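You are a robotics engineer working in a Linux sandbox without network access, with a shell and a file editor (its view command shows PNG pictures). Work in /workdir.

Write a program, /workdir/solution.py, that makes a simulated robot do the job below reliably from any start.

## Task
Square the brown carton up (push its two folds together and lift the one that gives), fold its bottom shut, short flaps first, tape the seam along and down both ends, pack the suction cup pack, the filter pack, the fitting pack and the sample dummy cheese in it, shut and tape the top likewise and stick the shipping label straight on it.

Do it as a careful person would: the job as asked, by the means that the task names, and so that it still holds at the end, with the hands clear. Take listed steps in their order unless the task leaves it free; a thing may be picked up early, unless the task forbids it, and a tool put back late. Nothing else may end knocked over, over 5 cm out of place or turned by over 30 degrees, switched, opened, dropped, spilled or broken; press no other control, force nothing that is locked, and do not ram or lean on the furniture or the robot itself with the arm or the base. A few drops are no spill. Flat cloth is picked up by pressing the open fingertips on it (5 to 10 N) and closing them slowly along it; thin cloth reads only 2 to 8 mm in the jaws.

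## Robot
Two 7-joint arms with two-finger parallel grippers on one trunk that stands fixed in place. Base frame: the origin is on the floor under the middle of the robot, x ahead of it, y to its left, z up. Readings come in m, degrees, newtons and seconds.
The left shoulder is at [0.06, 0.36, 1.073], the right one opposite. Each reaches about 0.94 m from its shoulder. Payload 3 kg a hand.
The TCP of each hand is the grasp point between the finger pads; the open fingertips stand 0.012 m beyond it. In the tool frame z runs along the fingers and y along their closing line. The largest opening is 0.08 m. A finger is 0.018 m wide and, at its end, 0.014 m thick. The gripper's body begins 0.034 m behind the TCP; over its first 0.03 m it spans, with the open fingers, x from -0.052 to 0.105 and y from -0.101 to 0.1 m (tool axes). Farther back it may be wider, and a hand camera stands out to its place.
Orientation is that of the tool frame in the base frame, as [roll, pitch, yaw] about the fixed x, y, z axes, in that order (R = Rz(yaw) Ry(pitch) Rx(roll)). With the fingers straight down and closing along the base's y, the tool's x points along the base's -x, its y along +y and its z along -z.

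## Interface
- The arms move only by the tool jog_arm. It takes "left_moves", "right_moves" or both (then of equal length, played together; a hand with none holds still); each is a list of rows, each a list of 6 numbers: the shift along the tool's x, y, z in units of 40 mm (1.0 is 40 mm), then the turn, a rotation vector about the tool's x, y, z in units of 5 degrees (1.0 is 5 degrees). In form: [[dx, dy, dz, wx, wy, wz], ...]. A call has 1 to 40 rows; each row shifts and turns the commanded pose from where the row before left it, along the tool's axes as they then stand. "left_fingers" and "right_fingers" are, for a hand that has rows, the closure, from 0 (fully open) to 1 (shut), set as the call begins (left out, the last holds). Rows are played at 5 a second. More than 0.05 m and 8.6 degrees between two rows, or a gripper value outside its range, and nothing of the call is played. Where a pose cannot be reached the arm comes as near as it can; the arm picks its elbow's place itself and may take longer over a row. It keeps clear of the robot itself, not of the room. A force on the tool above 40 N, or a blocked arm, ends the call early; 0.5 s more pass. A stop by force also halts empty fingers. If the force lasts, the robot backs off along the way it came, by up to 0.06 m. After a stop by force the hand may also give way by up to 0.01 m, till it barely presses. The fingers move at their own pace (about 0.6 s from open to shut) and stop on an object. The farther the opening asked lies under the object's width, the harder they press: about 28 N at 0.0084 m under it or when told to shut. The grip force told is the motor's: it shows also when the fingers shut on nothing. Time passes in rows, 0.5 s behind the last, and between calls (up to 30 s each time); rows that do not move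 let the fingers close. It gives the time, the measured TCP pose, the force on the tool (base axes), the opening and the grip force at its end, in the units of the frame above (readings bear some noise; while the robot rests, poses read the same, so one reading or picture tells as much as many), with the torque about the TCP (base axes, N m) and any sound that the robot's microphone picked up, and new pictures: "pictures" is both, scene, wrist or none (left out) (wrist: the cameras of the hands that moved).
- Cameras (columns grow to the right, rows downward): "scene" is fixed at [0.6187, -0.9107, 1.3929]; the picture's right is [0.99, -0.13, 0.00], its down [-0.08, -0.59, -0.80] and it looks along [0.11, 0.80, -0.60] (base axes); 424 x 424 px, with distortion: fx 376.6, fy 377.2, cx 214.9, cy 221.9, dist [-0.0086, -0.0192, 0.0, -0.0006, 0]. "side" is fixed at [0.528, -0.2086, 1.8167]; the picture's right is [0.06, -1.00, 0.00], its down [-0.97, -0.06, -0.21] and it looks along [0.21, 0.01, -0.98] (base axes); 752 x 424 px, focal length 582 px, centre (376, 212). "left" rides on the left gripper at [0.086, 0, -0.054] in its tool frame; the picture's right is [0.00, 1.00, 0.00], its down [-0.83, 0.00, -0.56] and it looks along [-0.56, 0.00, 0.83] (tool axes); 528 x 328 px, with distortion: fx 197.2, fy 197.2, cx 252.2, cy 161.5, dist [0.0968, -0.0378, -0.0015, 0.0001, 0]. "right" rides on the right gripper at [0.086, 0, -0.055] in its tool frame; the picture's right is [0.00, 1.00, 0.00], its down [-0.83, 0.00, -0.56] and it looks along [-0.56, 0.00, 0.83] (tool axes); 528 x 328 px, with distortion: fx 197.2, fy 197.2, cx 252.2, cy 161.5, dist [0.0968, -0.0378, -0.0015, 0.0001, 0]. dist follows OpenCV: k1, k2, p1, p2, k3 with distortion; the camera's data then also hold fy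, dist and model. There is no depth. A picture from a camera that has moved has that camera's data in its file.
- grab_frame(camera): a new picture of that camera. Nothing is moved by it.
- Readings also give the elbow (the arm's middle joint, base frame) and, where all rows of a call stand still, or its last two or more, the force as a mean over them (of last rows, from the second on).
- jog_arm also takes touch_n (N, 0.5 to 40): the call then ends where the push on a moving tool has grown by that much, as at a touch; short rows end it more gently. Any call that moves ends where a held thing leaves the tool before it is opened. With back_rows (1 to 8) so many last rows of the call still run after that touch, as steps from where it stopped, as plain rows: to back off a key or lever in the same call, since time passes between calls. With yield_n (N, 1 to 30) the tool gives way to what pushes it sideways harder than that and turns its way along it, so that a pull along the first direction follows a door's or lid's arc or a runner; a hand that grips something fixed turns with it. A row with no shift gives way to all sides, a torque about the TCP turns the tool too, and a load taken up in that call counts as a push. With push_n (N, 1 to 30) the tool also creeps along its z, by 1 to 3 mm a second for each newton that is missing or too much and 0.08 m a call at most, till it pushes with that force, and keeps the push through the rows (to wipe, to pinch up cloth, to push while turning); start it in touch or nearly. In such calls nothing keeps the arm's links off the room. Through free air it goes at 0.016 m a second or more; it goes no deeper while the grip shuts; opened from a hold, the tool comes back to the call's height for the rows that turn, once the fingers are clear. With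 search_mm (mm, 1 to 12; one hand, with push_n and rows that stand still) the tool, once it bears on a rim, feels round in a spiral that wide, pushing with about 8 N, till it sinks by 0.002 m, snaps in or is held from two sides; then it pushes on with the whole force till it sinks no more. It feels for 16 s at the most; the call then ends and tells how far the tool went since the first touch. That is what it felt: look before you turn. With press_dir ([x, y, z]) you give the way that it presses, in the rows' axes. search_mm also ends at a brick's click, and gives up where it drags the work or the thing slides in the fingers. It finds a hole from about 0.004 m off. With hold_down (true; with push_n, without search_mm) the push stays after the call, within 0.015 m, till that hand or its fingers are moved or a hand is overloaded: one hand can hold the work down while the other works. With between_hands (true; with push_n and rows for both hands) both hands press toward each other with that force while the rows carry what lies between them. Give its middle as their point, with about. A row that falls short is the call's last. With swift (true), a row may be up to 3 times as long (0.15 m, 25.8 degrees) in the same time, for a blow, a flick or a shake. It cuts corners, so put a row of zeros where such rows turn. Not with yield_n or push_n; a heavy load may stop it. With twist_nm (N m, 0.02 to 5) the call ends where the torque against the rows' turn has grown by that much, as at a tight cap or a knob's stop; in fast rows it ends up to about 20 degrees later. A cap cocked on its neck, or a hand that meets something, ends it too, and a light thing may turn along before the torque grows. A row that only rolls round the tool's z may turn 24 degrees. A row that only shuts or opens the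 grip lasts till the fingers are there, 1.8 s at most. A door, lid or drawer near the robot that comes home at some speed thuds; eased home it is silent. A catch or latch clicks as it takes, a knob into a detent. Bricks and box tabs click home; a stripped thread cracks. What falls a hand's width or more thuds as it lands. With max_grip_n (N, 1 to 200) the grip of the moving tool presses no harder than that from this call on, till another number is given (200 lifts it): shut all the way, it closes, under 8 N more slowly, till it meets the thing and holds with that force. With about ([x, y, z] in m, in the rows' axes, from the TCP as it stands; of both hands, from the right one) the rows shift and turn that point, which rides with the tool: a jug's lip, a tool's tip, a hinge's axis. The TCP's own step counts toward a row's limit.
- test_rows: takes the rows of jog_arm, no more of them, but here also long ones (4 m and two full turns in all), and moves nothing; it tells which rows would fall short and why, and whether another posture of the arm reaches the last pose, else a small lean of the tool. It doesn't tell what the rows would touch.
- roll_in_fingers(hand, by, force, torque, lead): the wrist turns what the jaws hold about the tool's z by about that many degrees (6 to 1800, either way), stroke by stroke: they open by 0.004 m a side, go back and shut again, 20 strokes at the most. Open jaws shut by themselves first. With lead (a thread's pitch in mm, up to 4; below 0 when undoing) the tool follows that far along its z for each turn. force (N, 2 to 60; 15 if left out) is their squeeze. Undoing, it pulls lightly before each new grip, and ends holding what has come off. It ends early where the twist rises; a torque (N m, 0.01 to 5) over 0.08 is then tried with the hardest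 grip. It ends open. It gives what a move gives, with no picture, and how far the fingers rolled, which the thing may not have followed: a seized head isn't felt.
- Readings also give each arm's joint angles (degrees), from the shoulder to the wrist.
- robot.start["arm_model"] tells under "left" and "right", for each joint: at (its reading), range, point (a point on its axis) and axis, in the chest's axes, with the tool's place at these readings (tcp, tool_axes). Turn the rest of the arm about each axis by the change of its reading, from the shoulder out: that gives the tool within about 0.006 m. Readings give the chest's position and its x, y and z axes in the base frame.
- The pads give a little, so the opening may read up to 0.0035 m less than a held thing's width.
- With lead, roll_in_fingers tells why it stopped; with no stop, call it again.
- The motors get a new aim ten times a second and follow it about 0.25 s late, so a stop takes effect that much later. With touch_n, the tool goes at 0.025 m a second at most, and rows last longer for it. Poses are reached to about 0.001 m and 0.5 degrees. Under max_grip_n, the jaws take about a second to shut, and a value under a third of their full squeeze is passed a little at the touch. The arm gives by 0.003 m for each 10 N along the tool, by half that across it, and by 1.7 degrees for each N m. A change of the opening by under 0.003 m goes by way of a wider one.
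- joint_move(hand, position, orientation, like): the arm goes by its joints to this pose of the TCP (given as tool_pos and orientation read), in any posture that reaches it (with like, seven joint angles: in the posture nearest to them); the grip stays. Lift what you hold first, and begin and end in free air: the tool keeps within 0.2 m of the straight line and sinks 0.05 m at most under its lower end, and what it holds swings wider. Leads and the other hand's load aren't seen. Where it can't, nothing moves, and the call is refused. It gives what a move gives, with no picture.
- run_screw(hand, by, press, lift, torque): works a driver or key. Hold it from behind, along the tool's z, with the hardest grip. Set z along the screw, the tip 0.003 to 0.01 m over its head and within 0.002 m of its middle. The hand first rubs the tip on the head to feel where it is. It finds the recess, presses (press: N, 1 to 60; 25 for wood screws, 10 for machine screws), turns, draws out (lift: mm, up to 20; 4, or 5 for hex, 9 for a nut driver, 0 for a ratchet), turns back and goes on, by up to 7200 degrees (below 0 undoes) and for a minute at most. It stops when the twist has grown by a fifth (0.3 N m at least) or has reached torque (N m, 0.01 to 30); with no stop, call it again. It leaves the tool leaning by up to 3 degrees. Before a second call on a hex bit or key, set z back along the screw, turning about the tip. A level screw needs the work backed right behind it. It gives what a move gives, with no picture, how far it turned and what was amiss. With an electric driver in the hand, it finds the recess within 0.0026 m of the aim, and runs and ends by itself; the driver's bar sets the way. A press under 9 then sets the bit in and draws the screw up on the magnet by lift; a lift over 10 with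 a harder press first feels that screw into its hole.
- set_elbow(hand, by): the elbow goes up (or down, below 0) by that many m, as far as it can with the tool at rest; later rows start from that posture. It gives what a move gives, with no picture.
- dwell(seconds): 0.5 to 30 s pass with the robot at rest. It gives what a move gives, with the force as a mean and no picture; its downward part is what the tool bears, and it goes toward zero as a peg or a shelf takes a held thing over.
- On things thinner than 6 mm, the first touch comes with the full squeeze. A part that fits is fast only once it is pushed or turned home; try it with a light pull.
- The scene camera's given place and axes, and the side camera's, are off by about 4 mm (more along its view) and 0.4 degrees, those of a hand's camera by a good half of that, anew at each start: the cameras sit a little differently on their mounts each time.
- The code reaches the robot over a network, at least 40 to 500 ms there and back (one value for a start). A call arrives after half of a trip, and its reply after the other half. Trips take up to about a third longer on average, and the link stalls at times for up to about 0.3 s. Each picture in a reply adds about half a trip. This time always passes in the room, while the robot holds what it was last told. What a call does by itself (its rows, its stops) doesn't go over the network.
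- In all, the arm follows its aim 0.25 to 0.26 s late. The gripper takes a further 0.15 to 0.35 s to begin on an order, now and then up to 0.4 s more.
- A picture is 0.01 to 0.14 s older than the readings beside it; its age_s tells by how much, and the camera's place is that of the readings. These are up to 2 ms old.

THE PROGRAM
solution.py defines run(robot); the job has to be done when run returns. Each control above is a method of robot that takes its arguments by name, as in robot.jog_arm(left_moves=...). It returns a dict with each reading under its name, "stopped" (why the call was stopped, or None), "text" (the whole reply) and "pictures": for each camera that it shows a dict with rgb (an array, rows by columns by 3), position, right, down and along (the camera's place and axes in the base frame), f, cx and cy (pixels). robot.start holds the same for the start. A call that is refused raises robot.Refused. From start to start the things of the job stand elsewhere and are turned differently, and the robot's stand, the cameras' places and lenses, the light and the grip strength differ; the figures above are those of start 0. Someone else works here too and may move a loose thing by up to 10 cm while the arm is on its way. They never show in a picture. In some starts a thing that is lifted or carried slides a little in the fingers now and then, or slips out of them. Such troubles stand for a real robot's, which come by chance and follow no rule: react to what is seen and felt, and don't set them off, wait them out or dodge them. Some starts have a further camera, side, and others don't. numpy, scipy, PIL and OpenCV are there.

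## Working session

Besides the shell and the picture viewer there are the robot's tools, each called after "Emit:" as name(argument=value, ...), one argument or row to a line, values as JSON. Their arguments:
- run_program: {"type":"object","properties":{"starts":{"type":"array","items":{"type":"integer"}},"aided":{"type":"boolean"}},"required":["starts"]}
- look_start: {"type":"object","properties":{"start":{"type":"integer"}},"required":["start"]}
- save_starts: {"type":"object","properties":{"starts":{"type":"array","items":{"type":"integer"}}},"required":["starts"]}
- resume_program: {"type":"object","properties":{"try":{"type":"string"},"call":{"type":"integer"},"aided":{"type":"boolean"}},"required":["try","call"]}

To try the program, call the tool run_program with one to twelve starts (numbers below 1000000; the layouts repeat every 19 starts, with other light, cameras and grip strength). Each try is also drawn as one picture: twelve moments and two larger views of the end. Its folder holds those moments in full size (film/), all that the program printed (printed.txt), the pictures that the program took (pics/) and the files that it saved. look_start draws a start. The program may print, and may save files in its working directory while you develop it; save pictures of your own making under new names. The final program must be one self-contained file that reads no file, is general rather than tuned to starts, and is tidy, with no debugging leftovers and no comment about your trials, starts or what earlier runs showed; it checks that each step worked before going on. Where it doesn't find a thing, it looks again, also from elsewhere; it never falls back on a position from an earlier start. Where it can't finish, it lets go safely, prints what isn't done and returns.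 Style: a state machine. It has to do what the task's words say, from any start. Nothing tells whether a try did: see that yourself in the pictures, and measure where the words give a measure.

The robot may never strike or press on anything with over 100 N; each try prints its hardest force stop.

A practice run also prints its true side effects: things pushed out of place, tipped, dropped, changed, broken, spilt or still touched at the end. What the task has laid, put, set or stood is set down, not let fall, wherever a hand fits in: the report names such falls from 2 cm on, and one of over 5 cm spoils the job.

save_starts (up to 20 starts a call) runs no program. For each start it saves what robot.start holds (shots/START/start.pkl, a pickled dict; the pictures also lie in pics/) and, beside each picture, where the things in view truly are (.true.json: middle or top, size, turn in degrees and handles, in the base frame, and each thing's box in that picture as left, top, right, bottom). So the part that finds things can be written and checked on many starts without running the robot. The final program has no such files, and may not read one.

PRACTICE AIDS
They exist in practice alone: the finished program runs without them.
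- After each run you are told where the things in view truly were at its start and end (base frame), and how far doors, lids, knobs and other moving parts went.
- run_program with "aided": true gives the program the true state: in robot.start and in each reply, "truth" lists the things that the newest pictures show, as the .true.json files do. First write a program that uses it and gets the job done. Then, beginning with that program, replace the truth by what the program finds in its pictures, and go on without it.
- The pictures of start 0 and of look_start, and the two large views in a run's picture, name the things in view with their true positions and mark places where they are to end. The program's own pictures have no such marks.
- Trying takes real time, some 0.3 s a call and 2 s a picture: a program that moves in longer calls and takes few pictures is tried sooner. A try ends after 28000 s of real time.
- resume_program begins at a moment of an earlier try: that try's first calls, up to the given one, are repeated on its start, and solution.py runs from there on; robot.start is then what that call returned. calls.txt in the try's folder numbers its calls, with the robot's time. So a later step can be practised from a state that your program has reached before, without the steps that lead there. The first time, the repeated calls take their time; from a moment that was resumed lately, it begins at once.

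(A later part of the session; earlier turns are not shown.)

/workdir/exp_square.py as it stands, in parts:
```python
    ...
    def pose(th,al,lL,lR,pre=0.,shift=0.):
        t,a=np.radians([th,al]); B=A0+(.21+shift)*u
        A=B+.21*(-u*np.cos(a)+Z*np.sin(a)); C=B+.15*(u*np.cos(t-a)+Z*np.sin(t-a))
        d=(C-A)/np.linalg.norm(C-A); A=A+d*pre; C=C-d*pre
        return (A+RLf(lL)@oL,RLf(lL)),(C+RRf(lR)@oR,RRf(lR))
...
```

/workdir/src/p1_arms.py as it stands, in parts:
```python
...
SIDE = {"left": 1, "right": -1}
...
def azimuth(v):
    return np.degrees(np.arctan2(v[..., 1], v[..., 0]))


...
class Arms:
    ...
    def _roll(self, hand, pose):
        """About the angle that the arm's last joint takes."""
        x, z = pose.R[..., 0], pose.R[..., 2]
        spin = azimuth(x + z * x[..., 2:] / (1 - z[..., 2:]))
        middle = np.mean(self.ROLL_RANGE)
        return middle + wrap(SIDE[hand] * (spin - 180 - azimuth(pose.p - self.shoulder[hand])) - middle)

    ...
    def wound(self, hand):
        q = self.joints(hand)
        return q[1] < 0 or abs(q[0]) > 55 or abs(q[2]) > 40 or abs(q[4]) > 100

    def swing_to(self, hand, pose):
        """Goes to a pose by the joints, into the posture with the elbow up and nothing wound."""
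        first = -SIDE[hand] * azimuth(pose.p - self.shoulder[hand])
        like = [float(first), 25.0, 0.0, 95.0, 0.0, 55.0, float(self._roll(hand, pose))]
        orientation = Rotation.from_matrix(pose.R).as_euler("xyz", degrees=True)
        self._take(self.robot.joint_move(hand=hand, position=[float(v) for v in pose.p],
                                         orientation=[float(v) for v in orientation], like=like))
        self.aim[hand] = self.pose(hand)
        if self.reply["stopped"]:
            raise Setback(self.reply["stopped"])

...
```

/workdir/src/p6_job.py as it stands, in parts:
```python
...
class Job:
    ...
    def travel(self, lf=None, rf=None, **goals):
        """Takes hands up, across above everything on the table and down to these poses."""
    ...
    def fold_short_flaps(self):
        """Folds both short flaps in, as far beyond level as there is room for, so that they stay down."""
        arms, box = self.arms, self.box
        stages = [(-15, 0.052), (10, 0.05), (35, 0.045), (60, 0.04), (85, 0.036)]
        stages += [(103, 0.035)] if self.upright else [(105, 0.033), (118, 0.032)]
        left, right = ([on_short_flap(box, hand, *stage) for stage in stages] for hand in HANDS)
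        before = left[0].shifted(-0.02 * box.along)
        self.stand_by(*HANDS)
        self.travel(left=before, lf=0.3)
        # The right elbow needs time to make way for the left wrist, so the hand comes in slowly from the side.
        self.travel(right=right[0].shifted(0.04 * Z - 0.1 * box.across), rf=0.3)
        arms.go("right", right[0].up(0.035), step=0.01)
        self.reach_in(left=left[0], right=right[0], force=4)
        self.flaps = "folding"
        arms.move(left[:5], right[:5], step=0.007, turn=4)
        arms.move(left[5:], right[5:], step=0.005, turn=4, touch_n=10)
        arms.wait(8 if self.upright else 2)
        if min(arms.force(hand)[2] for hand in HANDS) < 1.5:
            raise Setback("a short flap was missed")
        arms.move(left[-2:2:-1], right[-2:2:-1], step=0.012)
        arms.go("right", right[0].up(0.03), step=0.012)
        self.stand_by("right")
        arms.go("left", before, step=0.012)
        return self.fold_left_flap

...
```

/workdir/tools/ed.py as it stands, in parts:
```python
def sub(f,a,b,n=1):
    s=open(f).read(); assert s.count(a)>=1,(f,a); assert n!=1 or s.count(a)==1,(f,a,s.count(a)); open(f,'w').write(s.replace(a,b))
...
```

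```bash
cd /workdir && cat tools/probe.py; for s in 223 228 231; do grep -A8 "STATE fold_short_flaps " runs/095_start$s/log.txt | cut -c1-230; done; grep -A8 "STATE fold_short_flaps " runs/081_start202/log.txt | cut -c1-230;  grep -B2 -A8 "STATE fold_short_flaps " runs/057_start91/log.txt | cut -c1-330 | head -12
```

```text
from PIL import Image
import numpy as np
def run(robot):
    s=robot.start
    for k in ('time','stopped','left_tool_pos','left_orientation','left_contact_force','left_grip_width','left_elbow','left_joint angles','right_tool_pos','right_orientation','right_contact_force','right_elbow','right_joint angles','right_grip_width'):
        print(k, s.get(k))
    print([l for l in s['text'].splitlines() if not l.startswith(('left_','right_','chest','time'))])
    ims=[]
    for c in ('scene','side','left','right'):
        try: im=robot.grab_frame(camera=c)['pictures'][c]['rgb']
        except Exception: continue
        ims.append(np.pad(im,((0,max(0,480-im.shape[0])),(0,0),(0,0)))[:480])
    Image.fromarray(np.hstack(ims).astype(np.uint8)).save('probe.png')
STATE fold_short_flaps call 78 t=206 16:25:33 LF -0.3
# 79 travel:1391 t=210 L[0.663 0.179 1.082] F[-0.3 -0.4 0.0] w0.0481 g0 q[14 24 1 82 4 89 15] R[0.662 -0.600 1.082] F[0.2 -0.4 -0.4] w0.0476 g0 q[-9 29 -15 76 1 90 -23]
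# 80 travel:1391 t=213 L[0.543 -0.209 0.962] F[0.2 -0.4 0.2] w0.0561 g0 q[56 33 -2 96 -61 39 99]
# 81 travel:1391 t=217 R[0.818 -0.312 1.008] F[-0.4 0.6 -0.4] w0.0560 g0 q[8 45 -7 62 5 74 2]
# 82 fold_short_flaps:1790 t=221 R[0.827 -0.211 1.003] F[0.1 0.3 0.2] w0.0560 g0 q[1 53 20 49 -16 79 17]
# 83 reach_in:1415 t=223 L[0.562 -0.211 0.965] F[-0.1 -0.8 0.7] w0.0561 g0 q[55 35 -2 92 -60 39 97] R[0.824 -0.211 0.968] F[0.6 0.4 0.3] w0.0560 g0 q[0 53 20 54 -16 75 17]
# 84 fold_short_flaps:1793 t=227 L[0.621 -0.210 0.933] F[1.6 -1.5 6.1] w0.0561 g0 q[52 44 -4 82 -59 36 93] R[0.764 -0.210 0.927] F[-1.7 0.4 5.3] w0.0560 g0 q[-4 41 20 83 -15 60 21]
# 85 fold_short_flaps:1794 t=228 L[0.620 -0.209 0.914] F[2.7 -0.5 4.0] w0.0561 g0 q[52 46 -4 82 -60 35 95] R[0.768 -0.211 0.912] F[-5.2 0.5 4.2] w0.0560 g0 q[-4 43 20 82 -16 58 20]
# 86 wait:271 t=231 L[0.620 -0.209 0.914] F[2.3 -0.7 3.4] w0.0561 g0 q[52 46 -4 82 -60 35 95] R[0.768 -0.211 0.912] F[-4.0 -0.4 5.3] w0.0560 g0 q[-4 43 20 82 -16 58 20]
STATE fold_short_flaps call 68 t=210 16:25:12 LF -0.5
# 69 travel:1391 t=214 L[0.663 0.180 1.081] F[-0.4 -0.6 0.0] w0.0480 g0 q[18 24 -3 82 4 89 14] R[0.664 -0.599 1.082] F[-0.3 -0.3 0.6] w0.0478 g0 q[-6 29 -20 76 3 90 -24]
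# 70 travel:1391 t=218 L[0.544 -0.211 0.966] F[0.3 -0.1 0.0] w0.0562 g0 q[61 33 -8 95 -57 38 98]
# 71 travel:1391 t=221 R[0.824 -0.307 1.008] F[-0.7 0.0 0.6] w0.0559 g0 q[10 47 -10 58 8 76 1]
# 72 fold_short_flaps:1790 t=225 R[0.823 -0.209 1.001] F[-0.3 -0.5 0.4] w0.0559 g0 q[1 52 19 51 -16 78 16]
# 73 reach_in:1415 t=227 L[0.564 -0.209 0.964] F[0.5 -0.3 -0.4] w0.0562 g0 q[60 35 -8 92 -56 38 96] R[0.826 -0.208 0.967] F[-0.3 -0.2 0.5] w0.0559 g0 q[-1 54 22 54 -18 75 18]
# 74 fold_short_flaps:1793 t=231 L[0.622 -0.210 0.931] F[0.9 -0.7 5.8] w0.0561 g0 q[55 45 -9 82 -54 35 92] R[0.765 -0.208 0.929] F[-0.1 0.3 4.6] w0.0559 g0 q[-5 42 23 82 -18 61 21]
# 75 fold_short_flaps:1794 t=233 L[0.620 -0.209 0.915] F[1.1 -0.4 4.8] w0.0562 g0 q[56 46 -9 82 -55 34 93] R[0.768 -0.208 0.913] F[-4.4 1.0 5.4] w0.0558 g0 q[-5 44 23 81 -18 60 21]
# 76 wait:271 t=236 L[0.620 -0.210 0.914] F[1.9 -0.7 4.3] w0.0562 g0 q[56 46 -9 82 -55 34 93] R[0.768 -0.208 0.913] F[-3.9 1.5 4.6] w0.0558 g0 q[-5 44 23 81 -18 60 21]
STATE fold_short_flaps call 91 t=249 16:25:12 LF 0.0
# 92 travel:1391 t=253 L[0.664 0.178 1.084] F[-0.4 -0.5 0.4] w0.0485 g0 q[26 25 -13 81 9 90 12] R[0.665 -0.599 1.082] F[-0.6 0.7 0.4] w0.0479 g0 q[-3 30 -23 76 5 90 -25]
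# 93 travel:1391 t=256 L[0.538 -0.208 0.962] F[-1.1 -0.8 0.3] w0.0563 g0 q[70 34 -18 97 -51 34 96]
# 94 travel:1391 t=260 R[0.823 -0.310 1.008] F[0.2 0.1 -0.6] w0.0557 g0 q[11 46 -13 59 10 75 0]
# 95 fold_short_flaps:1790 t=264 R[0.820 -0.210 1.002] F[0.6 -0.4 0.2] w0.0557 g0 q[6 50 9 54 -7 77 14]
# 96 reach_in:1415 t=266 L[0.564 -0.210 0.963] F[-0.3 0.3 0.1] w0.0563 g0 q[67 36 -18 93 -49 34 92] R[0.825 -0.212 0.967] F[-1.0 0.2 -0.7] w0.0557 g0 q[4 53 13 54 -11 74 15]
# 97 fold_short_flaps:1793 t=270 L[0.621 -0.211 0.932] F[0.3 0.3 5.5] w0.0561 g0 q[62 45 -17 83 -47 31 89] R[0.763 -0.210 0.928] F[0.3 0.6 4.8] w0.0557 g0 q[2 39 14 83 -10 58 18]
# 98 fold_short_flaps:1794 t=272 L[0.619 -0.211 0.915] F[1.9 0.8 4.8] w0.0560 g0 q[62 47 -18 84 -48 30 90] R[0.766 -0.210 0.913] F[-4.5 0.2 5.4] w0.0557 g0 q[2 41 13 83 -10 57 18]
# 99 wait:271 t=275 L[0.619 -0.211 0.915] F[1.7 0.1 4.2] w0.0560 g0 q[62 47 -18 84 -48 30 90] R[0.766 -0.210 0.913] F[-4.1 0.8 4.8] w0.0557 g0 q[2 41 13 83 -10 57 18]
STATE fold_short_flaps call 80 t=200 15:18:46 LF -0.6
# 81 travel:1386 t=204 L[0.664 0.180 1.081] F[0.2 0.0 0.5] w0.0481 g0 q[20 24 -6 82 6 89 14] R[0.665 -0.600 1.082] F[0.6 -0.4 0.3] w0.0478 g0 q[-7 30 -17 74 2 91 -24]
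# 82 travel:1386 t=207 L[0.540 -0.221 0.965] F[-0.3 0.6 0.9] w0.0560 g0 q[64 35 -11 93 -54 38 97]
# 83 travel:1386 t=210 R[0.824 -0.318 1.009] F[-0.1 0.7 0.7] w0.0560 g0 q[8 46 -8 58 6 76 -0]
# 84 fold_short_flaps:1779 t=214 R[0.826 -0.220 1.000] F[-0.8 0.4 0.1] w0.0560 g0 q[-2 53 25 51 -20 79 16]
# 85 reach_in:1410 t=216 L[0.565 -0.226 0.963] F[-0.4 0.4 0.4] w0.0560 g0 q[62 38 -11 88 -52 38 94] R[0.826 -0.221 0.967] F[0.6 0.3 -0.5] w0.0560 g0 q[-4 55 27 54 -23 76 18]
# 86 fold_short_flaps:1782 t=219 L[0.622 -0.223 0.931] F[1.6 -0.7 5.2] w0.0561 g0 q[58 47 -11 79 -50 36 90] R[0.766 -0.218 0.929] F[-2.2 0.2 4.6] w0.0560 g0 q[-10 43 28 82 -22 61 22]
# 87 fold_short_flaps:1783 t=221 L[0.620 -0.222 0.915] F[-0.5 -0.7 4.9] w0.0561 g0 q[58 48 -11 79 -51 34 91] R[0.769 -0.219 0.914] F[-5.1 -0.1 5.7] w0.0560 g0 q[-10 44 28 82 -22 60 22]
# 88 wait:271 t=224 L[0.620 -0.222 0.914] F[0.1 -0.5 4.5] w0.0561 g0 q[58 48 -11 79 -51 34 91] R[0.770 -0.219 0.914] F[-3.4 1.5 5.6] w0.0560 g0 q[-10 44 28 82 -22 60 22]
# 68 spread_flaps:1627 t=219 L[0.679 -0.076 0.910] F[0.1 0.8 4.9] w0.0484 g0 q[28 47 8 74 -2 57 -54] R[0.682 -0.343 0.910] F[1.3 1.1 5.4] w0.0475 g0 q[-4 24 4 111 5 45 -94]
# 69 spread_flaps:1631 t=221 L[0.679 -0.077 0.985] F[0.4 0.4 0.4] w0.0484 g0 q[28 42 9 70 -2 66 -54] R[0.681 -0.344 0.986] F[0.3 0.4 -0.2] w0.0479 g0 q[-4 18 5 108 5 54 -93]
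STATE fold_short_flaps call 69 t=221 04:54:19
# 70 travel:1257 t=225 L[0.663 0.181 1.083] F[0.2 -0.8 0.3] w0.0484 g0 q[20 24 -6 82 6 88 13] R[0.665 -0.600 1.083] F[0.5 0.3 -0.4] w0.0479 g0 q[-10 29 -14 76 1 90 -23]
# 71 travel:1257 t=229 L[0.539 -0.212 0.967] F[0.3 0.0 -0.1] w0.0561 g0 q[64 33 -11 96 -55 38 98]
# 72 travel:1257 t=234 R[0.820 -0.207 1.018] F[-1.1 0.5 -0.7] w0.0557 g0 q[2 52 18 48 -14 82 16] STOP stopped in row 12 (right hand): the arm was blocked (upper arm on the other arm); the commanded pose is now the measured one
PRINT fold_short_flaps: stopped in row 12 (right hand): the arm was blocked (upper arm on the other arm); the commanded pose is now the measured one
# 73 open_and_rise:1239 t=236 R[0.820 -0.206 1.018] F[-0.1 0.2 0.3] w0.0756 g0 q[2 52 18 48 -14 82 16]
# 74 open_and_rise:1241 t=238 R[0.803 -0.210 1.068] F[-0.7 -0.5 0.5] w0.0756 g0 q[2 46 19 51 -13 85 16]
# 75 travel:1257 t=241 R[0.664 -0.602 1.081] F[0.2 0.5 -0.4] w0.0756 g0 q[-27 29 10 75 -9 91 -17]
# 76 open_and_rise:1239 t=243 L[0.539 -0.211 0.965] F[-0.9 -0.8 0.6] w0.0764 g0 q[64 33 -11 96 -55 38 98]
--
```

```bash
cd /workdir && for s in 225 229 230 234; do echo "== $s"; grep -B9 -A22 "PRINT pack: the right hand's jaws" runs/095_start$s/log.txt | grep -E "find |PRINT|reach_in|pick:|tumbled" | cut -c1-150; done; grep -l "return_gun: a pose" runs/0[7-9]*/log.txt
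```

```text
== 225
    find filter pack at 0.665 -0.210 yaw -2 score 0.76
    find fitting pack at 0.601 0.012 yaw 118 score 0.82
# 240 reach_in:1415 t=595 R[0.598 0.018 0.766] F[0.4 0.1 -0.2] w0.0658 g0 q[22 46 14 100 -17 36 107]
# 241 pick:1577 t=597 R[0.597 0.018 0.766] F[0.1 0.2 -0.2] w0.0001 g19 q[22 46 14 100 -17 36 107]
PRINT pack: the right hand's jaws read 0.000 m instead of 0.044 m
    find fitting pack NONE
    tumbled fitting pack None | true None None None
    find fitting pack NONE
    tumbled fitting pack None | true None None None
    find fitting pack at 0.642 -0.045 yaw 118 score 0.78
    find fitting pack at 0.643 -0.046 yaw 118 score 0.81
== 229
    find filter pack at 0.626 0.180 yaw 37 score 0.80
    find filter pack at 0.625 0.181 yaw 37 score 0.81
# 291 reach_in:1415 t=816 R[0.618 0.177 0.778] F[0.4 0.5 0.3] w0.0638 g0 q[26 70 32 57 -35 61 20]
# 292 pick:1577 t=818 R[0.618 0.176 0.779] F[0.9 -0.7 -0.6] w0.0000 g27 q[26 70 32 58 -34 60 20]
PRINT pack: the right hand's jaws read 0.000 m instead of 0.042 m
    find filter pack NONE
    tumbled filter pack None | true None None None
    find filter pack NONE
    tumbled filter pack None | true None None None
    find filter pack at 0.631 0.088 yaw 37 score 0.86
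    find filter pack at 0.630 0.088 yaw 35 score 0.79
== 230
    find fitting pack at 0.672 0.121 yaw 155 score 0.81
    find fitting pack at 0.673 0.121 yaw 155 score 0.81
# 215 reach_in:1415 t=571 R[0.678 0.118 0.765] F[1.2 -0.3 -1.1] w0.0657 g0 q[20 76 37 51 -40 64 -104]
# 216 pick:1577 t=573 R[0.678 0.118 0.765] F[-0.1 0.2 0.1] w0.0000 g21 q[20 76 37 51 -40 64 -104]
PRINT pack: the right hand's jaws read 0.000 m instead of 0.044 m
    find fitting pack NONE
    tumbled fitting pack None | true None None None
    find fitting pack NONE
    tumbled fitting pack None | true None None None
    find fitting pack at 0.582 0.161 yaw 155 score 0.69
    tumbled fitting pack (array([0.5816, 0.1612, 0.7399]), -25, 0.0, (0.07, 0.044, 0.028)) | true None None None
== 234
    find fitting pack at 0.722 0.060 yaw 175 score 0.80
    find fitting pack at 0.721 0.060 yaw 175 score 0.81
# 235 reach_in:1415 t=581 R[0.714 0.060 0.766] F[-0.5 -0.6 -0.3] w0.0657 g0 q[24 69 16 55 -17 58 44]
# 236 pick:1577 t=584 R[0.714 0.060 0.765] F[-0.4 0.0 -0.6] w0.0000 g17 q[24 69 16 55 -17 58 44]
PRINT pack: the right hand's jaws read 0.000 m instead of 0.044 m
    find fitting pack NONE
    tumbled fitting pack None | true None None None
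    find fitting pack NONE
    tumbled fitting pack None | true None None None
    find fitting pack at 0.803 0.065 yaw 175 score 0.78
    find fitting pack at 0.802 0.066 yaw 175 score 0.80
```

```bash
cd /workdir && grep -H -E "return_gun: a pose|roller has missed|met something|doesn't fold|long flap was missed|moved under" runs/07[2-9]_*/printed.txt runs/08[12]_*/printed.txt runs/09[56]_*/printed.txt | cut -c6-120; cat /tmp/ed.py; cat build.py
```

```text
072_start172/printed.txt:clear_room: a hand met something on its way in
073_start181/printed.txt:spread_flaps: a hand met something on its way in
075_start193/printed.txt:cut_tape: the tape gun's roller has missed the carton
075_start193/printed.txt:cut_tape: the tape gun's roller has missed the carton
075_start193/printed.txt:cut_tape: the tape gun's roller has missed the carton
075_start193/printed.txt:cut_tape: the tape gun's roller has missed the carton
075_start193/printed.txt:cut_tape: the tape gun's roller has missed the carton
076_start197/printed.txt:pack: a hand met something on its way in
081_start199/printed.txt:pack: a hand met something on its way in
081_start206/printed.txt:pack: a hand met something on its way in
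082_start215/printed.txt:see_seam: the carton has moved under the left hand
082_start215/printed.txt:see_seam: the carton has moved under the left hand
082_start215/printed.txt:see_seam: the carton has moved under the left hand
082_start215/printed.txt:see_seam: the carton has moved under the left hand
082_start216/printed.txt:clear_room: a hand met something on its way in
082_start216/printed.txt:spread_flaps: a long flap was missed
082_start216/printed.txt:spread_flaps: a long flap was missed
082_start216/printed.txt:spread_flaps: a long flap was missed
082_start216/printed.txt:spread_flaps: a long flap was missed
082_start220/printed.txt:return_gun: a pose was out of reach
082_start220/printed.txt:return_gun: a pose was out of reach
082_start220/printed.txt:return_gun: a pose was out of reach
082_start220/printed.txt:return_gun: a pose was out of reach
082_start220/printed.txt:pack: a hand met something on its way in
095_start223/printed.txt:pack: a hand met something on its way in
095_start232/printed.txt:spread_flaps: a hand met something on its way in
096_start236/printed.txt:return_gun: a pose was out of reach
096_start238/printed.txt:fold_left_flap: the left flap doesn't fold down
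def sub(f,a,b,n=1):
    s=open(f).read(); assert s.count(a)>=1,(f,a); assert n!=1 or s.count(a)==1,(f,a,s.count(a)); open(f,'w').write(s.replace(a,b))
def between(f,a,b,new):
    s=open(f).read(); i=s.index(a); j=s.index(b,i+1) if b else len(s); open(f,'w').write(s[:i]+new+s[j:])
A,S,F,B,P,J,D=['/workdir/src/'+n+'.py' for n in 'p1_arms p2_shot p3_find p4_box p5_plan p6_job dev1'.split()]
import sys,re,base64,glob,argparse
ap=argparse.ArgumentParser(); ap.add_argument('--stop',default=''); ap.add_argument('--resume'); ap.add_argument('--first',default=''); ap.add_argument('--truthbox',action='store_true'); ap.add_argument('--final',action='store_true'); ap.add_argument('--extra')
a=ap.parse_args()
s=''.join(open(f).read() for f in sorted(glob.glob('/workdir/src/p[0-9]_*.py')))
if not a.final:
    job=open('/workdir/src/p6_job.py').read()
    states=sorted(set(re.findall(r'(?:return|else|=) self\.(\w+)(?= if|\n)',job))&set(re.findall(r'def (\w+)\(self\):',job))|{'survey'})
    res=base64.b64encode(open(glob.glob(a.resume)[0],'rb').read()).decode() if a.resume else None
    s+=open('/workdir/src/dev0.py').read()+f"STATES={states!r}\nSTOP={a.stop.split(',')!r}\nFIRST={a.first!r}\nAIDED_BOX={a.truthbox}\nRESUME={res!r}\n"+open('/workdir/src/dev1.py').read()
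    if a.extra: s+=open(a.extra).read()
    if a.resume: print('resume',glob.glob(a.resume)[0])
open('/workdir/solution.py','w').write(s); compile(s,'solution.py','exec'); print(len(s.splitlines()),'lines')
```

```bash
cd /workdir && for r in 095_start223 081_start199 081_start206 072_start172; do echo "== $r"; grep -B7 -A14 "met something" runs/$r/log.txt | grep -E "find |PRINT|reach_in|travel_down|tumbled" | cut -c1-170; done; for r in 095_start232 073_start181; do echo "== $r"; grep -B7 -A12 "met something" runs/$r/log.txt | grep -E "box |PRINT|reach_in|travel:|STATE" | cut -c1-230; done
```

```text
== 095_start223
    find fitting pack at 0.600 0.205 yaw 160 score 0.76
# 217 travel_down:1583 t=533 R[0.605 0.202 0.796] F[-0.6 0.2 1.2] w0.0661 g0 q[30 70 30 53 -32 64 -103]
# 218 reach_in:1415 t=535 R[0.605 0.203 0.780] F[0.7 0.3 0.6] w0.0661 g0 q[31 72 30 52 -32 63 -103] STOP touch
PRINT pack: a hand met something on its way in
    find fitting pack NONE
    tumbled fitting pack None | true None None None
    find fitting pack NONE
    tumbled fitting pack None | true None None None
== 081_start199
    find fitting pack at 0.708 0.084 yaw 5 score 0.82
# 216 travel_down:1573 t=552 R[0.703 0.082 0.799] F[-0.4 -0.2 1.1] w0.0660 g0 q[21 67 24 56 -25 61 39]
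# 217 reach_in:1410 t=554 R[0.702 0.082 0.780] F[0.7 -0.6 0.3] w0.0660 g0 q[22 70 23 54 -26 61 39] STOP touch
PRINT pack: a hand met something on its way in
    find fitting pack NONE
    tumbled fitting pack None | true None None None
    find fitting pack NONE
    tumbled fitting pack None | true None None None
== 081_start206
    find suction cup pack at 0.747 -0.209 yaw 2 score 0.82
    find filter pack at 0.672 0.081 yaw 110 score 0.78
# 231 travel_down:1573 t=564 R[0.673 0.075 0.812] F[-1.1 0.1 -0.2] w0.0639 g0 q[10 64 39 69 -40 60 -58]
# 232 reach_in:1410 t=566 R[0.675 0.075 0.792] F[-0.2 -1.2 0.4] w0.0639 g0 q[11 66 38 68 -40 59 -58] STOP touch
PRINT pack: a hand met something on its way in
    find filter pack NONE
    tumbled filter pack None | true None None None
    find filter pack NONE
    tumbled filter pack None | true None None None
== 072_start172
    find sample dummy cheese at 0.698 0.023 yaw 0 score 0.81
    find suction cup pack at 0.585 -0.003 yaw 25 score 0.82
# 26 travel_down:1572 t=53 L[0.588 -0.003 0.798] F[0.6 -0.3 0.7] w0.0680 g0 q[11 42 25 104 -27 39 -104]
# 27 reach_in:1410 t=55 L[0.588 -0.003 0.788] F[1.1 0.4 1.2] w0.0680 g0 q[11 43 24 104 -28 38 -103] STOP touch
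PRINT clear_room: a hand met something on its way in
    find suction cup pack at 0.614 -0.058 yaw 27 score 0.82
    find suction cup pack at 0.613 -0.058 yaw 27 score 0.82
# 36 travel_down:1572 t=77 L[0.614 -0.058 0.799] F[1.4 0.1 0.2] w0.0680 g0 q[16 50 26 90 -27 46 -101]
# 37 reach_in:1410 t=79 L[0.613 -0.058 0.770] F[-0.4 -0.7 -0.9] w0.0680 g0 q[16 53 24 89 -28 44 -100]
== 095_start232
# 269 travel:1391 t=720 R[0.705 -0.208 1.020] F[0.0 0.5 0.0] w0.0800 g0 q[-15 39 39 76 -18 87 23]
    box [ 0.6988 -0.2116  0.8378] yaw -0.1 skew 1.5 score 0.63 up 0.09 0.03
    box [ 0.6984 -0.2124  0.8378] yaw -1.1 skew 2.7 score 0.63 up 0.09 0.11
STATE spread_flaps_top call 270 t=720 16:30:15 LF -0.4
# 271 travel:1391 t=727 L[0.686 -0.157 0.933] F[0.4 0.7 0.1] w0.0478 g0 q[10 56 39 71 -9 44 -55] R[0.683 -0.266 0.935] F[-0.5 0.3 -0.2] w0.0477 g0 q[-56 47 66 110 -17 46 -78]
# 272 reach_in:1415 t=730 L[0.684 -0.155 0.903] F[0.3 0.4 -0.5] w0.0478 g0 q[10 59 38 72 -9 41 -55] R[0.685 -0.268 0.904] F[0.0 0.3 1.0] w0.0477 g0 q[-54 50 62 110 -18 44 -78] STOP touch
PRINT spread_flaps: a hand met something on its way in
# 275 travel:1391 t=737 R[0.663 -0.600 1.083] F[-0.6 0.2 0.4] w0.0682 g0 q[-46 33 37 74 -22 94 -10]
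# 278 travel:1391 t=744 L[0.662 0.181 1.082] F[-0.9 0.2 -0.9] w0.0679 g0 q[0 25 19 82 -3 89 19]
STATE see_again_top call 278 t=744 16:30:25 LF -0.9
# 279 travel:1391 t=749 R[0.701 -0.212 1.017] F[-0.1 -0.7 0.2] w0.0800 g0 q[-19 39 44 79 -21 86 25]
    box [ 0.6992 -0.212   0.8378] yaw 0.4 skew 1.5 score 0.62 up 0.09 0.03
    box [ 0.6996 -0.2122  0.8378] yaw 0.4 skew 1.5 score 0.62 up 0.09 0.11
STATE spread_flaps_top call 280 t=749 16:30:28 LF 0.2
== 073_start181
STATE see_again_top call 169 t=422 14:00:58
# 170 travel:1386 t=425 R[0.696 -0.218 1.018] F[0.3 -0.1 -0.2] w0.0800 g0 q[-2 32 17 81 -5 84 16]
    box [ 0.6856 -0.2206  0.8377] yaw 0.0 skew 1.3 score 0.62 up 0.03
STATE spread_flaps_top call 171 t=425 14:00:59
# 172 travel:1386 t=429 L[0.670 -0.166 0.931] F[0.0 0.0 -0.7] w0.0476 g0 q[8 56 42 75 -14 41 -51] R[0.669 -0.274 0.936] F[0.1 0.2 -0.3] w0.0478 g0 q[-33 26 37 113 21 46 -103]
# 173 reach_in:1410 t=432 L[0.671 -0.166 0.901] F[-0.4 -0.4 0.6] w0.0476 g0 q[9 59 42 74 -14 39 -52] R[0.671 -0.278 0.903] F[-1.4 -0.8 0.7] w0.0478 g0 q[-32 30 36 114 20 43 -104] STOP touch
PRINT spread_flaps: a hand met something on its way in
# 176 travel:1386 t=439 R[0.664 -0.600 1.082] F[1.1 -0.2 -0.5] w0.0678 g0 q[-26 28 8 75 -9 91 -18]
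# 179 travel:1386 t=446 L[0.663 0.180 1.081] F[-0.3 0.5 -0.6] w0.0680 g0 q[-3 25 23 82 -5 89 20]
STATE see_again_top call 179 t=446 14:01:08
# 180 travel:1386 t=450 R[0.690 -0.219 1.020] F[-0.1 0.3 -0.3] w0.0795 g0 q[-4 30 20 83 -6 83 16]
    box [ 0.686  -0.2206  0.8377] yaw 0.8 skew 1.7 score 0.61 up 0.03
STATE spread_flaps_top call 181 t=450 14:01:10
# 182 travel:1386 t=455 L[0.669 -0.165 0.934] F[-0.7 0.2 -0.3] w0.0481 g0 q[9 56 42 75 -13 41 -50] R[0.670 -0.276 0.933] F[-0.1 -0.5 -0.8] w0.0480 g0 q[-37 28 42 113 16 46 -101]
```

```bash
cd /workdir && cat > /tmp/x.py <<'EOF'
exec(open('/tmp/ed.py').read())
sub(A,'''    def swing_to(self, hand, pose):
        """Goes to a pose by the joints, into the posture with the elbow up and nothing wound."""
        first = -SIDE[hand] * azimuth(pose.p - self.shoulder[hand])
        like = [float(first), 25.0, 0.0, 95.0, 0.0, 55.0, float(self._roll(hand, pose))]
''','''    def swing_to(self, hand, pose, elbow_out=0.0):
        """Goes to a pose by the joints, with nothing wound and the elbow up, or swung out by that angle."""
        first = -SIDE[hand] * azimuth(pose.p - self.shoulder[hand]) - 0.7 * elbow_out
        like = [float(first), 25.0, elbow_out, 95.0, -0.4 * elbow_out, 55.0, float(self._roll(hand, pose))]
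''')
sub(J,'''        self.travel(left=before, lf=0.3)
        # The right elbow needs time to make way for the left wrist, so the hand comes in slowly from the side.
''','''        # The right elbow has to pass the left wrist, so it is swung out and the hand comes in slowly from the side.
        arms.swing_to("right", arms.aim["right"], elbow_out=20.0)
        self.travel(left=before, lf=0.3)
''')
EOF
python3 - < /tmp/x.py; awk 'length>120' src/p*.py; python3 build.py --stop take_gun
```

```text
2520 lines
```

Emit:
run_program(
  starts=[240,202,238],
  aided=true,
)

```text
start 240: the program ran to its end; ended at 288 s after 110 calls; force stops 0; side effects: sp carton back bottom is still touched; sp carton front bottom is still touched; picture: runs/097_start240/film.png
truly, at the start (base frame, m): brown carton middle [0.642, -0.248, 0.742], turned -76.0 degrees; suction cup pack middle [0.665, 0.19, 0.758], turned 158.0 degrees; brown carton inside top [0.601, -0.258, 0.818], turned -76.0 degrees; filter pack middle [0.655, -0.024, 0.76], turned -115.0 degrees; fitting pack middle [0.665, 0.096, 0.754], turned -35.0 degrees; sample dummy cheese middle [0.743, -0.059, 0.758], turned 159.0 degrees; shipping label middle [0.868, -0.026, 0.815], turned -95.0 degrees; brown carton left bottom flap middle [0.554, -0.238, 0.748], turned to 0.0 degrees (shut 90.0, open 0.0); brown carton front bottom flap middle [0.558, -0.268, 0.742], turned to 0.0 degrees (shut 90.0, open 0.0); brown carton left wall middle [0.634, -0.218, 0.748], turned to 2.0 degrees (shut 90.0, open 0.0); brown carton back bottom flap middle [0.594, -0.414, 0.751], turned to 0.0 degrees (shut 90.0, open 0.0); brown carton right bottom flap middle [0.605, -0.442, 0.744], turned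 to -0.0 degrees (shut 90.0, open 0.0); brown carton back wall middle [0.677, -0.393, 0.751], turned to 178.0 degrees (shut 90.0, open 0.0); brown carton left top flap middle [0.714, -0.199, 0.748], turned to 0.0 degrees (shut 90.0, open 0.0); brown carton right wall middle [0.685, -0.423, 0.744], turned to 2.0 degrees (shut 90.0, open 0.0); brown carton front top flap middle [0.725, -0.227, 0.742], turned to 0.0 degrees (shut 90.0, open 0.0)
truly, at the end (base frame, m): brown carton middle [0.698, -0.302, 0.864], turned 1.0 degrees; suction cup pack middle [0.665, 0.19, 0.758], turned 158.0 degrees; brown carton inside top [0.697, -0.225, 0.906], turned 1.0 degrees; filter pack middle [0.624, 0.001, 0.76], turned -62.0 degrees; fitting pack middle [0.665, 0.096, 0.754], turned -35.0 degrees; sample dummy cheese middle [0.721, 0.037, 0.758], turned 108.0 degrees; shipping label middle [0.868, -0.026, 0.815], turned -95.0 degrees; brown carton left bottom flap middle [0.631, -0.227, 0.908], turned to 90.0 degrees (shut 90.0, open 0.0); brown carton left wall middle [0.593, -0.226, 0.864], turned to 87.8 degrees (shut 90.0, open 0.0); brown carton front bottom flap middle [0.698, -0.264, 0.912], turned to 90.3 degrees (shut 90.0, open 0.0); brown carton back bottom flap middle [0.702, -0.187, 0.912], turned to 90.3 degrees (shut 90.0, open 0.0); brown carton back wall middle [0.702, -0.148, 0.864], turned to 92.2 degrees (shut 90.0, open 0.0); brown carton left top flap middle [0.593, -0.226, 0.781], turned to 0.0 degrees (shut 90.0, open 0.0); brown carton right bottom flap middle [0.769, -0.223, 0.909], turned to 90.0 degrees (shut 90.0, open 0.0); brown carton front top flap middle [0.698, -0.302, 0.778], turned to -0.0 degrees (shut 90.0, open 0.0); brown carton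 back top flap middle [0.702, -0.15, 0.778], turned to 1.5 degrees (shut 90.0, open 0.0)
truly, parts that move: brown carton left bottom flap turns from 90 (shut) to 0 (open) degrees: 0 at the start, -4.1 to 107.5 on the way, 90 at the end; brown carton front bottom flap turns from 90 (shut) to 0 (open) degrees: 0 at the start, -110.4 to 90.3 on the way, 90.3 at the end; brown carton left wall turns from 90 (shut) to 0 (open) degrees: 2 at the start, 2 to 135 on the way, 87.8 at the end; brown carton back bottom flap turns from 90 (shut) to 0 (open) degrees: 0 at the start, -108.6 to 90.3 on the way, 90.3 at the end; brown carton right bottom flap turns from 90 (shut) to 0 (open) degrees: -0 at the start, -1.2 to 107.9 on the way, 90 at the end; brown carton back wall turns from 90 (shut) to 0 (open) degrees: 178 at the start, 45 to 178 on the way, 92.2 at the end; brown carton left top flap turns from 90 (shut) to 0 (open) degrees: 0 at the start, 0 to 0 on the way, 0 at the end; brown carton right wall turns from 90 (shut) to 0 (open) degrees: 2 at the start, 2 to 135 on the way, 87.8 at the end
Not done: shut and tape its bottom; pack the suction cup pack; pack the filter pack; pack the fitting pack; pack the sample dummy cheese; shut and tape its top; stick the label on

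start 202: the program ran to its end; ended at 277 s after 111 calls; force stops 0; side effects: sp carton back bottom is still touched; sp carton front bottom is still touched; picture: runs/097_start202/film.png
truly, at the start (base frame, m): brown carton middle [0.641, -0.248, 0.742], turned -76.0 degrees; suction cup pack middle [0.665, 0.19, 0.758], turned 158.0 degrees; brown carton inside top [0.601, -0.258, 0.818], turned -76.0 degrees; filter pack middle [0.655, -0.025, 0.76], turned -115.0 degrees; fitting pack middle [0.665, 0.095, 0.754], turned -35.0 degrees; sample dummy cheese middle [0.743, -0.059, 0.758], turned 159.0 degrees; shipping label middle [0.868, -0.027, 0.815], turned -95.0 degrees; brown carton back bottom flap middle [0.593, -0.414, 0.751], turned to 0.0 degrees (shut 90.0, open 0.0); brown carton back wall middle [0.677, -0.394, 0.751], turned to 178.0 degrees (shut 90.0, open 0.0); brown carton right bottom flap middle [0.604, -0.443, 0.744], turned to -0.0 degrees (shut 90.0, open 0.0); brown carton front bottom flap middle [0.558, -0.269, 0.742], turned to 0.0 degrees (shut 90.0, open 0.0); brown carton left bottom flap middle [0.554, -0.238, 0.748], turned to 0.0 degrees (shut 90.0, open 0.0); brown carton left wall middle [0.634, -0.219, 0.748], turned to 2.0 degrees (shut 90.0, open 0.0); brown carton back top flap middle [0.761, -0.373, 0.751], turned to 0.0 degrees (shut 90.0, open 0.0); brown carton front top flap middle [0.725, -0.227, 0.742], turned to 0.0 degrees (shut 90.0, open 0.0); brown carton left top flap middle [0.714, -0.199, 0.748], turned to 0.0 degrees (shut 90.0, open 0.0)
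truly, at the end (base frame, m): brown carton middle [0.702, -0.302, 0.864], turned 2.0 degrees; suction cup pack middle [0.665, 0.19, 0.758], turned 158.0 degrees; brown carton inside top [0.699, -0.225, 0.906], turned 2.0 degrees; filter pack middle [0.624, -0.001, 0.76], turned -62.0 degrees; fitting pack middle [0.665, 0.095, 0.754], turned -35.0 degrees; sample dummy cheese middle [0.733, 0.036, 0.758], turned 108.0 degrees; shipping label middle [0.868, -0.027, 0.815], turned -95.0 degrees; brown carton left bottom flap middle [0.633, -0.229, 0.908], turned to 90.0 degrees (shut 90.0, open 0.0); brown carton left wall middle [0.595, -0.229, 0.864], turned to 87.9 degrees (shut 90.0, open 0.0); brown carton front bottom flap middle [0.7, -0.264, 0.912], turned to 90.1 degrees (shut 90.0, open 0.0); brown carton back bottom flap middle [0.702, -0.186, 0.912], turned to 90.3 degrees (shut 90.0, open 0.0); brown carton back wall middle [0.701, -0.148, 0.864], turned to 92.1 degrees (shut 90.0, open 0.0); brown carton left top flap middle [0.595, -0.229, 0.781], turned to 0.0 degrees (shut 90.0, open 0.0); brown carton right bottom flap middle [0.77, -0.221, 0.908], turned to 90.0 degrees (shut 90.0, open 0.0); brown carton front top flap middle [0.702, -0.3, 0.778], turned to 2.0 degrees (shut 90.0, open 0.0); brown carton back top flap middle [0.701, -0.148, 0.778], turned to 0.3 degrees (shut 90.0, open 0.0)
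truly, parts that move: brown carton back bottom flap turns from 90 (shut) to 0 (open) degrees: 0 at the start, -107.7 to 90.3 on the way, 90.3 at the end; brown carton back wall turns from 90 (shut) to 0 (open) degrees: 178 at the start, 46.2 to 178 on the way, 92.1 at the end; brown carton right bottom flap turns from 90 (shut) to 0 (open) degrees: -0 at the start, -2.1 to 110.2 on the way, 90 at the end; brown carton front bottom flap turns from 90 (shut) to 0 (open) degrees: 0 at the start, -107.2 to 90.3 on the way, 90.1 at the end; brown carton left bottom flap turns from 90 (shut) to 0 (open) degrees: 0 at the start, -5.5 to 107 on the way, 90 at the end; brown carton left wall turns from 90 (shut) to 0 (open) degrees: 2 at the start, 2 to 133.8 on the way, 87.9 at the end; brown carton back top flap turns from 90 (shut) to 0 (open) degrees: 0 at the start, -0.1 to 1 on the way, 0.3 at the end; brown carton front top flap turns from 90 (shut) to 0 (open) degrees: 0 at the start, -0.6 to 2.2 on the way, 2 at the end
Not done: shut and tape its bottom; pack the suction cup pack; pack the filter pack; pack the fitting pack; pack the sample dummy cheese; shut and tape its top; stick the label on

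start 238: the program ran to its end; ended at 260 s after 102 calls; force stops 0; side effects: sp carton back bottom is still touched; sp carton front bottom is still touched; picture: runs/097_start238/film.png
truly, at the start (base frame, m): brown carton middle [0.691, -0.274, 0.742], turned -76.0 degrees; suction cup pack middle [0.808, 0.021, 0.758], turned -81.0 degrees; brown carton inside top [0.65, -0.284, 0.818], turned -76.0 degrees; filter pack middle [0.668, -0.082, 0.76], turned 155.0 degrees; fitting pack middle [0.733, 0.198, 0.754], turned -6.0 degrees; sample dummy cheese middle [0.707, -0.002, 0.758], turned 12.0 degrees; shipping label middle [0.92, -0.097, 0.815], turned -50.0 degrees; brown carton left bottom flap middle [0.604, -0.264, 0.748], turned to 0.0 degrees (shut 90.0, open 0.0); brown carton front bottom flap middle [0.607, -0.294, 0.742], turned to 0.0 degrees (shut 90.0, open 0.0); brown carton back bottom flap middle [0.643, -0.44, 0.751], turned to 0.0 degrees (shut 90.0, open 0.0); brown carton left wall middle [0.684, -0.245, 0.748], turned to 2.0 degrees (shut 90.0, open 0.0); brown carton right bottom flap middle [0.654, -0.468, 0.744], turned to -0.0 degrees (shut 90.0, open 0.0); brown carton back wall middle [0.727, -0.42, 0.751], turned to 178.0 degrees (shut 90.0, open 0.0); brown carton right wall middle [0.734, -0.449, 0.744], turned to 2.0 degrees (shut 90.0, open 0.0); brown carton left top flap middle [0.764, -0.225, 0.748], turned to 0.0 degrees (shut 90.0, open 0.0); brown carton front top flap middle [0.775, -0.254, 0.742], turned to 0.0 degrees (shut 90.0, open 0.0)
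truly, at the end (base frame, m): brown carton middle [0.689, -0.293, 0.864], turned 0.0 degrees; suction cup pack middle [0.808, 0.021, 0.758], turned -81.0 degrees; brown carton inside top [0.689, -0.217, 0.906], turned 0.0 degrees; filter pack middle [0.636, 0.084, 0.76], turned 177.0 degrees; fitting pack middle [0.733, 0.198, 0.754], turned -6.0 degrees; sample dummy cheese middle [0.707, -0.002, 0.758], turned 12.0 degrees; shipping label middle [0.92, -0.097, 0.815], turned -50.0 degrees; brown carton left bottom flap middle [0.622, -0.218, 0.908], turned to 90.0 degrees (shut 90.0, open 0.0); brown carton left wall middle [0.584, -0.217, 0.864], turned to 88.4 degrees (shut 90.0, open 0.0); brown carton front bottom flap middle [0.689, -0.255, 0.912], turned to 90.3 degrees (shut 90.0, open 0.0); brown carton back bottom flap middle [0.693, -0.178, 0.912], turned to 90.3 degrees (shut 90.0, open 0.0); brown carton back wall middle [0.693, -0.14, 0.864], turned to 91.6 degrees (shut 90.0, open 0.0); brown carton left top flap middle [0.584, -0.217, 0.781], turned to 0.0 degrees (shut 90.0, open 0.0); brown carton right bottom flap middle [0.76, -0.216, 0.908], turned to 90.0 degrees (shut 90.0, open 0.0); brown carton front top flap middle [0.689, -0.292, 0.778], turned to 1.5 degrees (shut 90.0, open 0.0); brown carton back top flap middle [0.693, -0.14, 0.778], turned to 1.0 degrees (shut 90.0, open 0.0)
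truly, parts that move: brown carton left bottom flap turns from 90 (shut) to 0 (open) degrees: 0 at the start, -4.3 to 109.4 on the way, 90 at the end; brown carton front bottom flap turns from 90 (shut) to 0 (open) degrees: 0 at the start, -108.7 to 90.3 on the way, 90.3 at the end; brown carton back bottom flap turns from 90 (shut) to 0 (open) degrees: 0 at the start, -108.6 to 90.3 on the way, 90.3 at the end; brown carton left wall turns from 90 (shut) to 0 (open) degrees: 2 at the start, 2 to 135 on the way, 88.4 at the end; brown carton right bottom flap turns from 90 (shut) to 0 (open) degrees: -0 at the start, -2.4 to 108.7 on the way, 90 at the end; brown carton back wall turns from 90 (shut) to 0 (open) degrees: 178 at the start, 45 to 178 on the way, 91.6 at the end; brown carton right wall turns from 90 (shut) to 0 (open) degrees: 2 at the start, 2 to 135 on the way, 88.4 at the end; brown carton left top flap turns from 90 (shut) to 0 (open) degrees: 0 at the start, 0 to 0 on the way, 0 at the end
Not done: shut and tape its bottom; pack the suction cup pack; pack the filter pack; pack the fitting pack; pack the sample dummy cheese; shut and tape its top; stick the label on
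```

```bash
cd /workdir; for s in 240 202 238; do grep -A28 "STATE fold_short_flaps " runs/097_start$s/log.txt | grep -v "truth\|look" | sed -E 's/ w0\.[0-9]+ g[0-9]+//g' | cut -c1-200 | head -$([ $s = 240 ] && echo 28 || echo 9); done
```

```text
STATE fold_short_flaps call 80 t=210 17:15:31 LF 0.1
# 81 travel:1391 t=214 L[0.662 0.181 1.080] F[-0.5 0.3 0.8] q[21 24 -7 82 6 88 13] R[0.664 -0.600 1.082] F[-0.4 0.0 -0.6] q[-6 29 -19 76 3 90 -24]
# 82 fold_short_flaps:1788 t=215 R[0.664 -0.600 1.083] F[1.1 0.3 0.2] q[-12 28 -10 76 -1 90 -22]
# 83 travel:1391 t=218 L[0.543 -0.225 0.966] F[-0.5 0.4 0.8] q[66 36 -14 92 -52 37 95]
# 84 travel:1391 t=221 R[0.826 -0.323 1.008] F[-1.3 0.0 1.0] q[4 47 -3 57 2 76 2]
# 85 fold_short_flaps:1791 t=225 R[0.824 -0.229 1.002] F[0.4 -0.9 -1.1] q[1 51 17 53 -13 78 14]
# 86 reach_in:1415 t=227 L[0.563 -0.227 0.964] F[-0.6 1.1 0.3] q[64 38 -13 89 -50 37 92] R[0.825 -0.226 0.967] F[-0.3 -0.1 -0.4] q[1 52 17 56 -14 74 15]
# 87 fold_short_flaps:1794 t=231 L[0.623 -0.226 0.931] F[2.1 -0.4 5.3] q[59 48 -13 79 -48 34 88] R[0.767 -0.225 0.930] F[-2.3 -0.2 5.3] q[-4 40 20 83 -15 59 18]
# 88 fold_short_flaps:1795 t=232 L[0.622 -0.226 0.914] F[1.4 1.1 4.7] q[59 49 -14 78 -48 33 90] R[0.770 -0.225 0.914] F[-5.3 -0.4 5.0] q[-4 42 19 82 -15 58 18]
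# 89 wait:271 t=235 L[0.623 -0.226 0.914] F[1.5 0.0 4.2] q[59 49 -13 78 -48 33 90] R[0.770 -0.225 0.914] F[-5.1 0.2 4.6] q[-4 42 19 82 -15 58 18]
# 91 fold_short_flaps:1799 t=237 L[0.619 -0.226 0.941] F[-0.5 -0.6 1.1] q[59 46 -13 80 -48 35 88] R[0.771 -0.225 0.947] F[0.8 -0.4 -0.4] q[-4 40 20 81 -14 61 18]
# 92 fold_short_flaps:1800 t=239 R[0.825 -0.226 0.997] F[0.6 -0.3 0.4] q[0 52 18 53 -14 78 15]
# 93 travel:1391 t=242 R[0.663 -0.600 1.081] F[-0.1 0.2 1.1] q[-30 29 13 76 -11 91 -16]
# 94 fold_short_flaps:1802 t=244 L[0.545 -0.226 0.963] F[-0.4 -0.4 -0.4] q[66 36 -14 92 -52 37 95]
STATE fold_left_flap call 94 t=244 17:15:46 LF -0.4
# 95 travel:1391 t=249 L[0.715 -0.050 0.935] F[-0.5 0.7 0.2] q[-7 52 45 86 9 36 -77] R[0.700 -0.271 0.981] F[0.2 -0.4 1.6] q[-21 26 33 102 -16 57 -72]
# 96 fold_left_flap:1811 t=252 R[0.699 -0.270 0.917] F[-1.0 0.0 4.1] q[-19 30 30 105 -20 50 -70]
# 97 fold_down:1833 t=255 L[0.721 -0.153 0.970] F[1.1 1.4 1.9] q[2 61 49 72 11 34 -76]
# 98 fold_down:1834 t=258 L[0.722 -0.187 0.933] F[1.3 1.6 5.5] q[9 68 46 62 9 34 -75]
# 99 fold_left_flap:1816 t=260 R[0.697 -0.272 0.996] F[-0.2 -0.4 -0.7] q[-21 24 33 102 -15 59 -73]
# 100 fold_left_flap:1817 t=262 L[0.722 -0.188 0.928] F[0.3 0.6 13.0] q[9 68 47 62 9 34 -76]
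STATE fold_right_flap call 100 t=262 17:15:56 LF 13.0
# 101 fold_right_flap:1824 t=265 R[0.740 -0.400 0.936] F[0.5 1.1 0.2] q[-44 46 41 88 15 64 -109]
# 102 fold_down:1833 t=268 R[0.738 -0.298 0.968] F[0.1 -0.8 1.3] q[-44 45 48 93 23 60 -107]
# 103 fold_down:1834 t=271 R[0.738 -0.265 0.931] F[-1.2 -2.6 6.2] q[-40 48 47 95 24 54 -108]
# 104 fold_right_flap:1828 t=274 L[0.718 -0.154 1.024] F[0.7 0.1 0.2] q[2 57 49 71 11 39 -72]
STATE hold_flaps call 104 t=274 17:16:03 LF 0.2
STATE fold_short_flaps call 81 t=201 17:15:33 LF -0.4
# 82 travel:1391 t=205 L[0.664 0.180 1.080] F[0.2 0.0 0.5] q[20 24 -6 81 6 89 13] R[0.663 -0.599 1.082] F[0.5 -0.5 0.2] q[-7 29 -18 76 2 90 -24]
# 83 fold_short_flaps:1788 t=206 R[0.663 -0.599 1.082] F[0.7 0.2 -0.4] q[-12 28 -11 76 -0 90 -22]
# 84 travel:1391 t=209 L[0.543 -0.227 0.965] F[0.4 0.0 0.2] q[65 36 -12 91 -53 39 97]
# 85 travel:1391 t=212 R[0.827 -0.321 1.008] F[0.1 0.1 -0.1] q[5 47 -3 57 2 76 1]
# 86 fold_short_flaps:1791 t=216 R[0.828 -0.221 1.001] F[-1.0 0.1 -0.6] q[-6 57 35 48 -29 82 18]
# 87 reach_in:1415 t=218 L[0.567 -0.229 0.963] F[0.6 -0.4 0.1] q[63 39 -11 87 -51 40 93] R[0.827 -0.221 0.968] F[0.0 -0.3 0.2] q[-7 57 34 53 -29 77 19]
# 88 fold_short_flaps:1794 t=222 L[0.623 -0.227 0.932] F[2.5 -0.7 5.5] q[58 48 -12 78 -49 36 90] R[0.768 -0.219 0.928] F[-0.4 0.9 3.4] q[-15 45 36 82 -28 62 24]
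# 89 fold_short_flaps:1795 t=224 L[0.622 -0.226 0.915] F[1.0 -1.1 4.8] q[58 49 -12 78 -50 36 91] R[0.771 -0.220 0.913] F[-4.1 -0.4 6.2] q[-14 46 35 81 -28 61 24]
STATE fold_short_flaps call 72 t=186 17:15:23 LF 0.8
# 73 travel:1391 t=189 L[0.659 0.182 1.080] F[-0.6 -0.5 -0.6] q[23 23 -10 83 8 88 12] R[0.663 -0.600 1.082] F[-0.1 0.4 -0.8] q[-8 29 -16 75 2 91 -23]
# 74 fold_short_flaps:1788 t=190 R[0.663 -0.600 1.082] F[1.3 -0.1 0.2] q[-11 28 -12 76 -1 90 -22]
# 75 travel:1391 t=194 L[0.532 -0.221 0.964] F[-0.3 0.0 -0.7] q[67 34 -14 95 -53 36 97]
# 76 travel:1391 t=196 R[0.815 -0.321 1.009] F[-0.2 -0.3 1.2] q[5 43 -4 63 3 74 2]
# 77 fold_short_flaps:1791 t=200 R[0.820 -0.217 1.000] F[-0.9 0.7 0.4] q[2 50 16 54 -12 77 16]
# 78 reach_in:1415 t=202 L[0.560 -0.217 0.965] F[0.4 -0.3 0.3] q[65 36 -14 92 -52 36 94] R[0.817 -0.217 0.968] F[-0.6 -0.7 0.1] q[2 50 15 59 -12 72 16]
# 79 fold_short_flaps:1794 t=205 L[0.617 -0.218 0.930] F[0.5 -0.5 5.0] q[60 46 -14 82 -49 33 90] R[0.759 -0.220 0.930] F[0.4 2.3 3.7] q[-1 38 16 85 -12 58 18]
# 80 fold_short_flaps:1795 t=207 L[0.615 -0.217 0.913] F[3.3 0.3 4.3] q[60 47 -15 82 -50 32 92] R[0.763 -0.219 0.914] F[-6.6 0.4 5.5] q[-1 40 16 84 -12 57 18]
```

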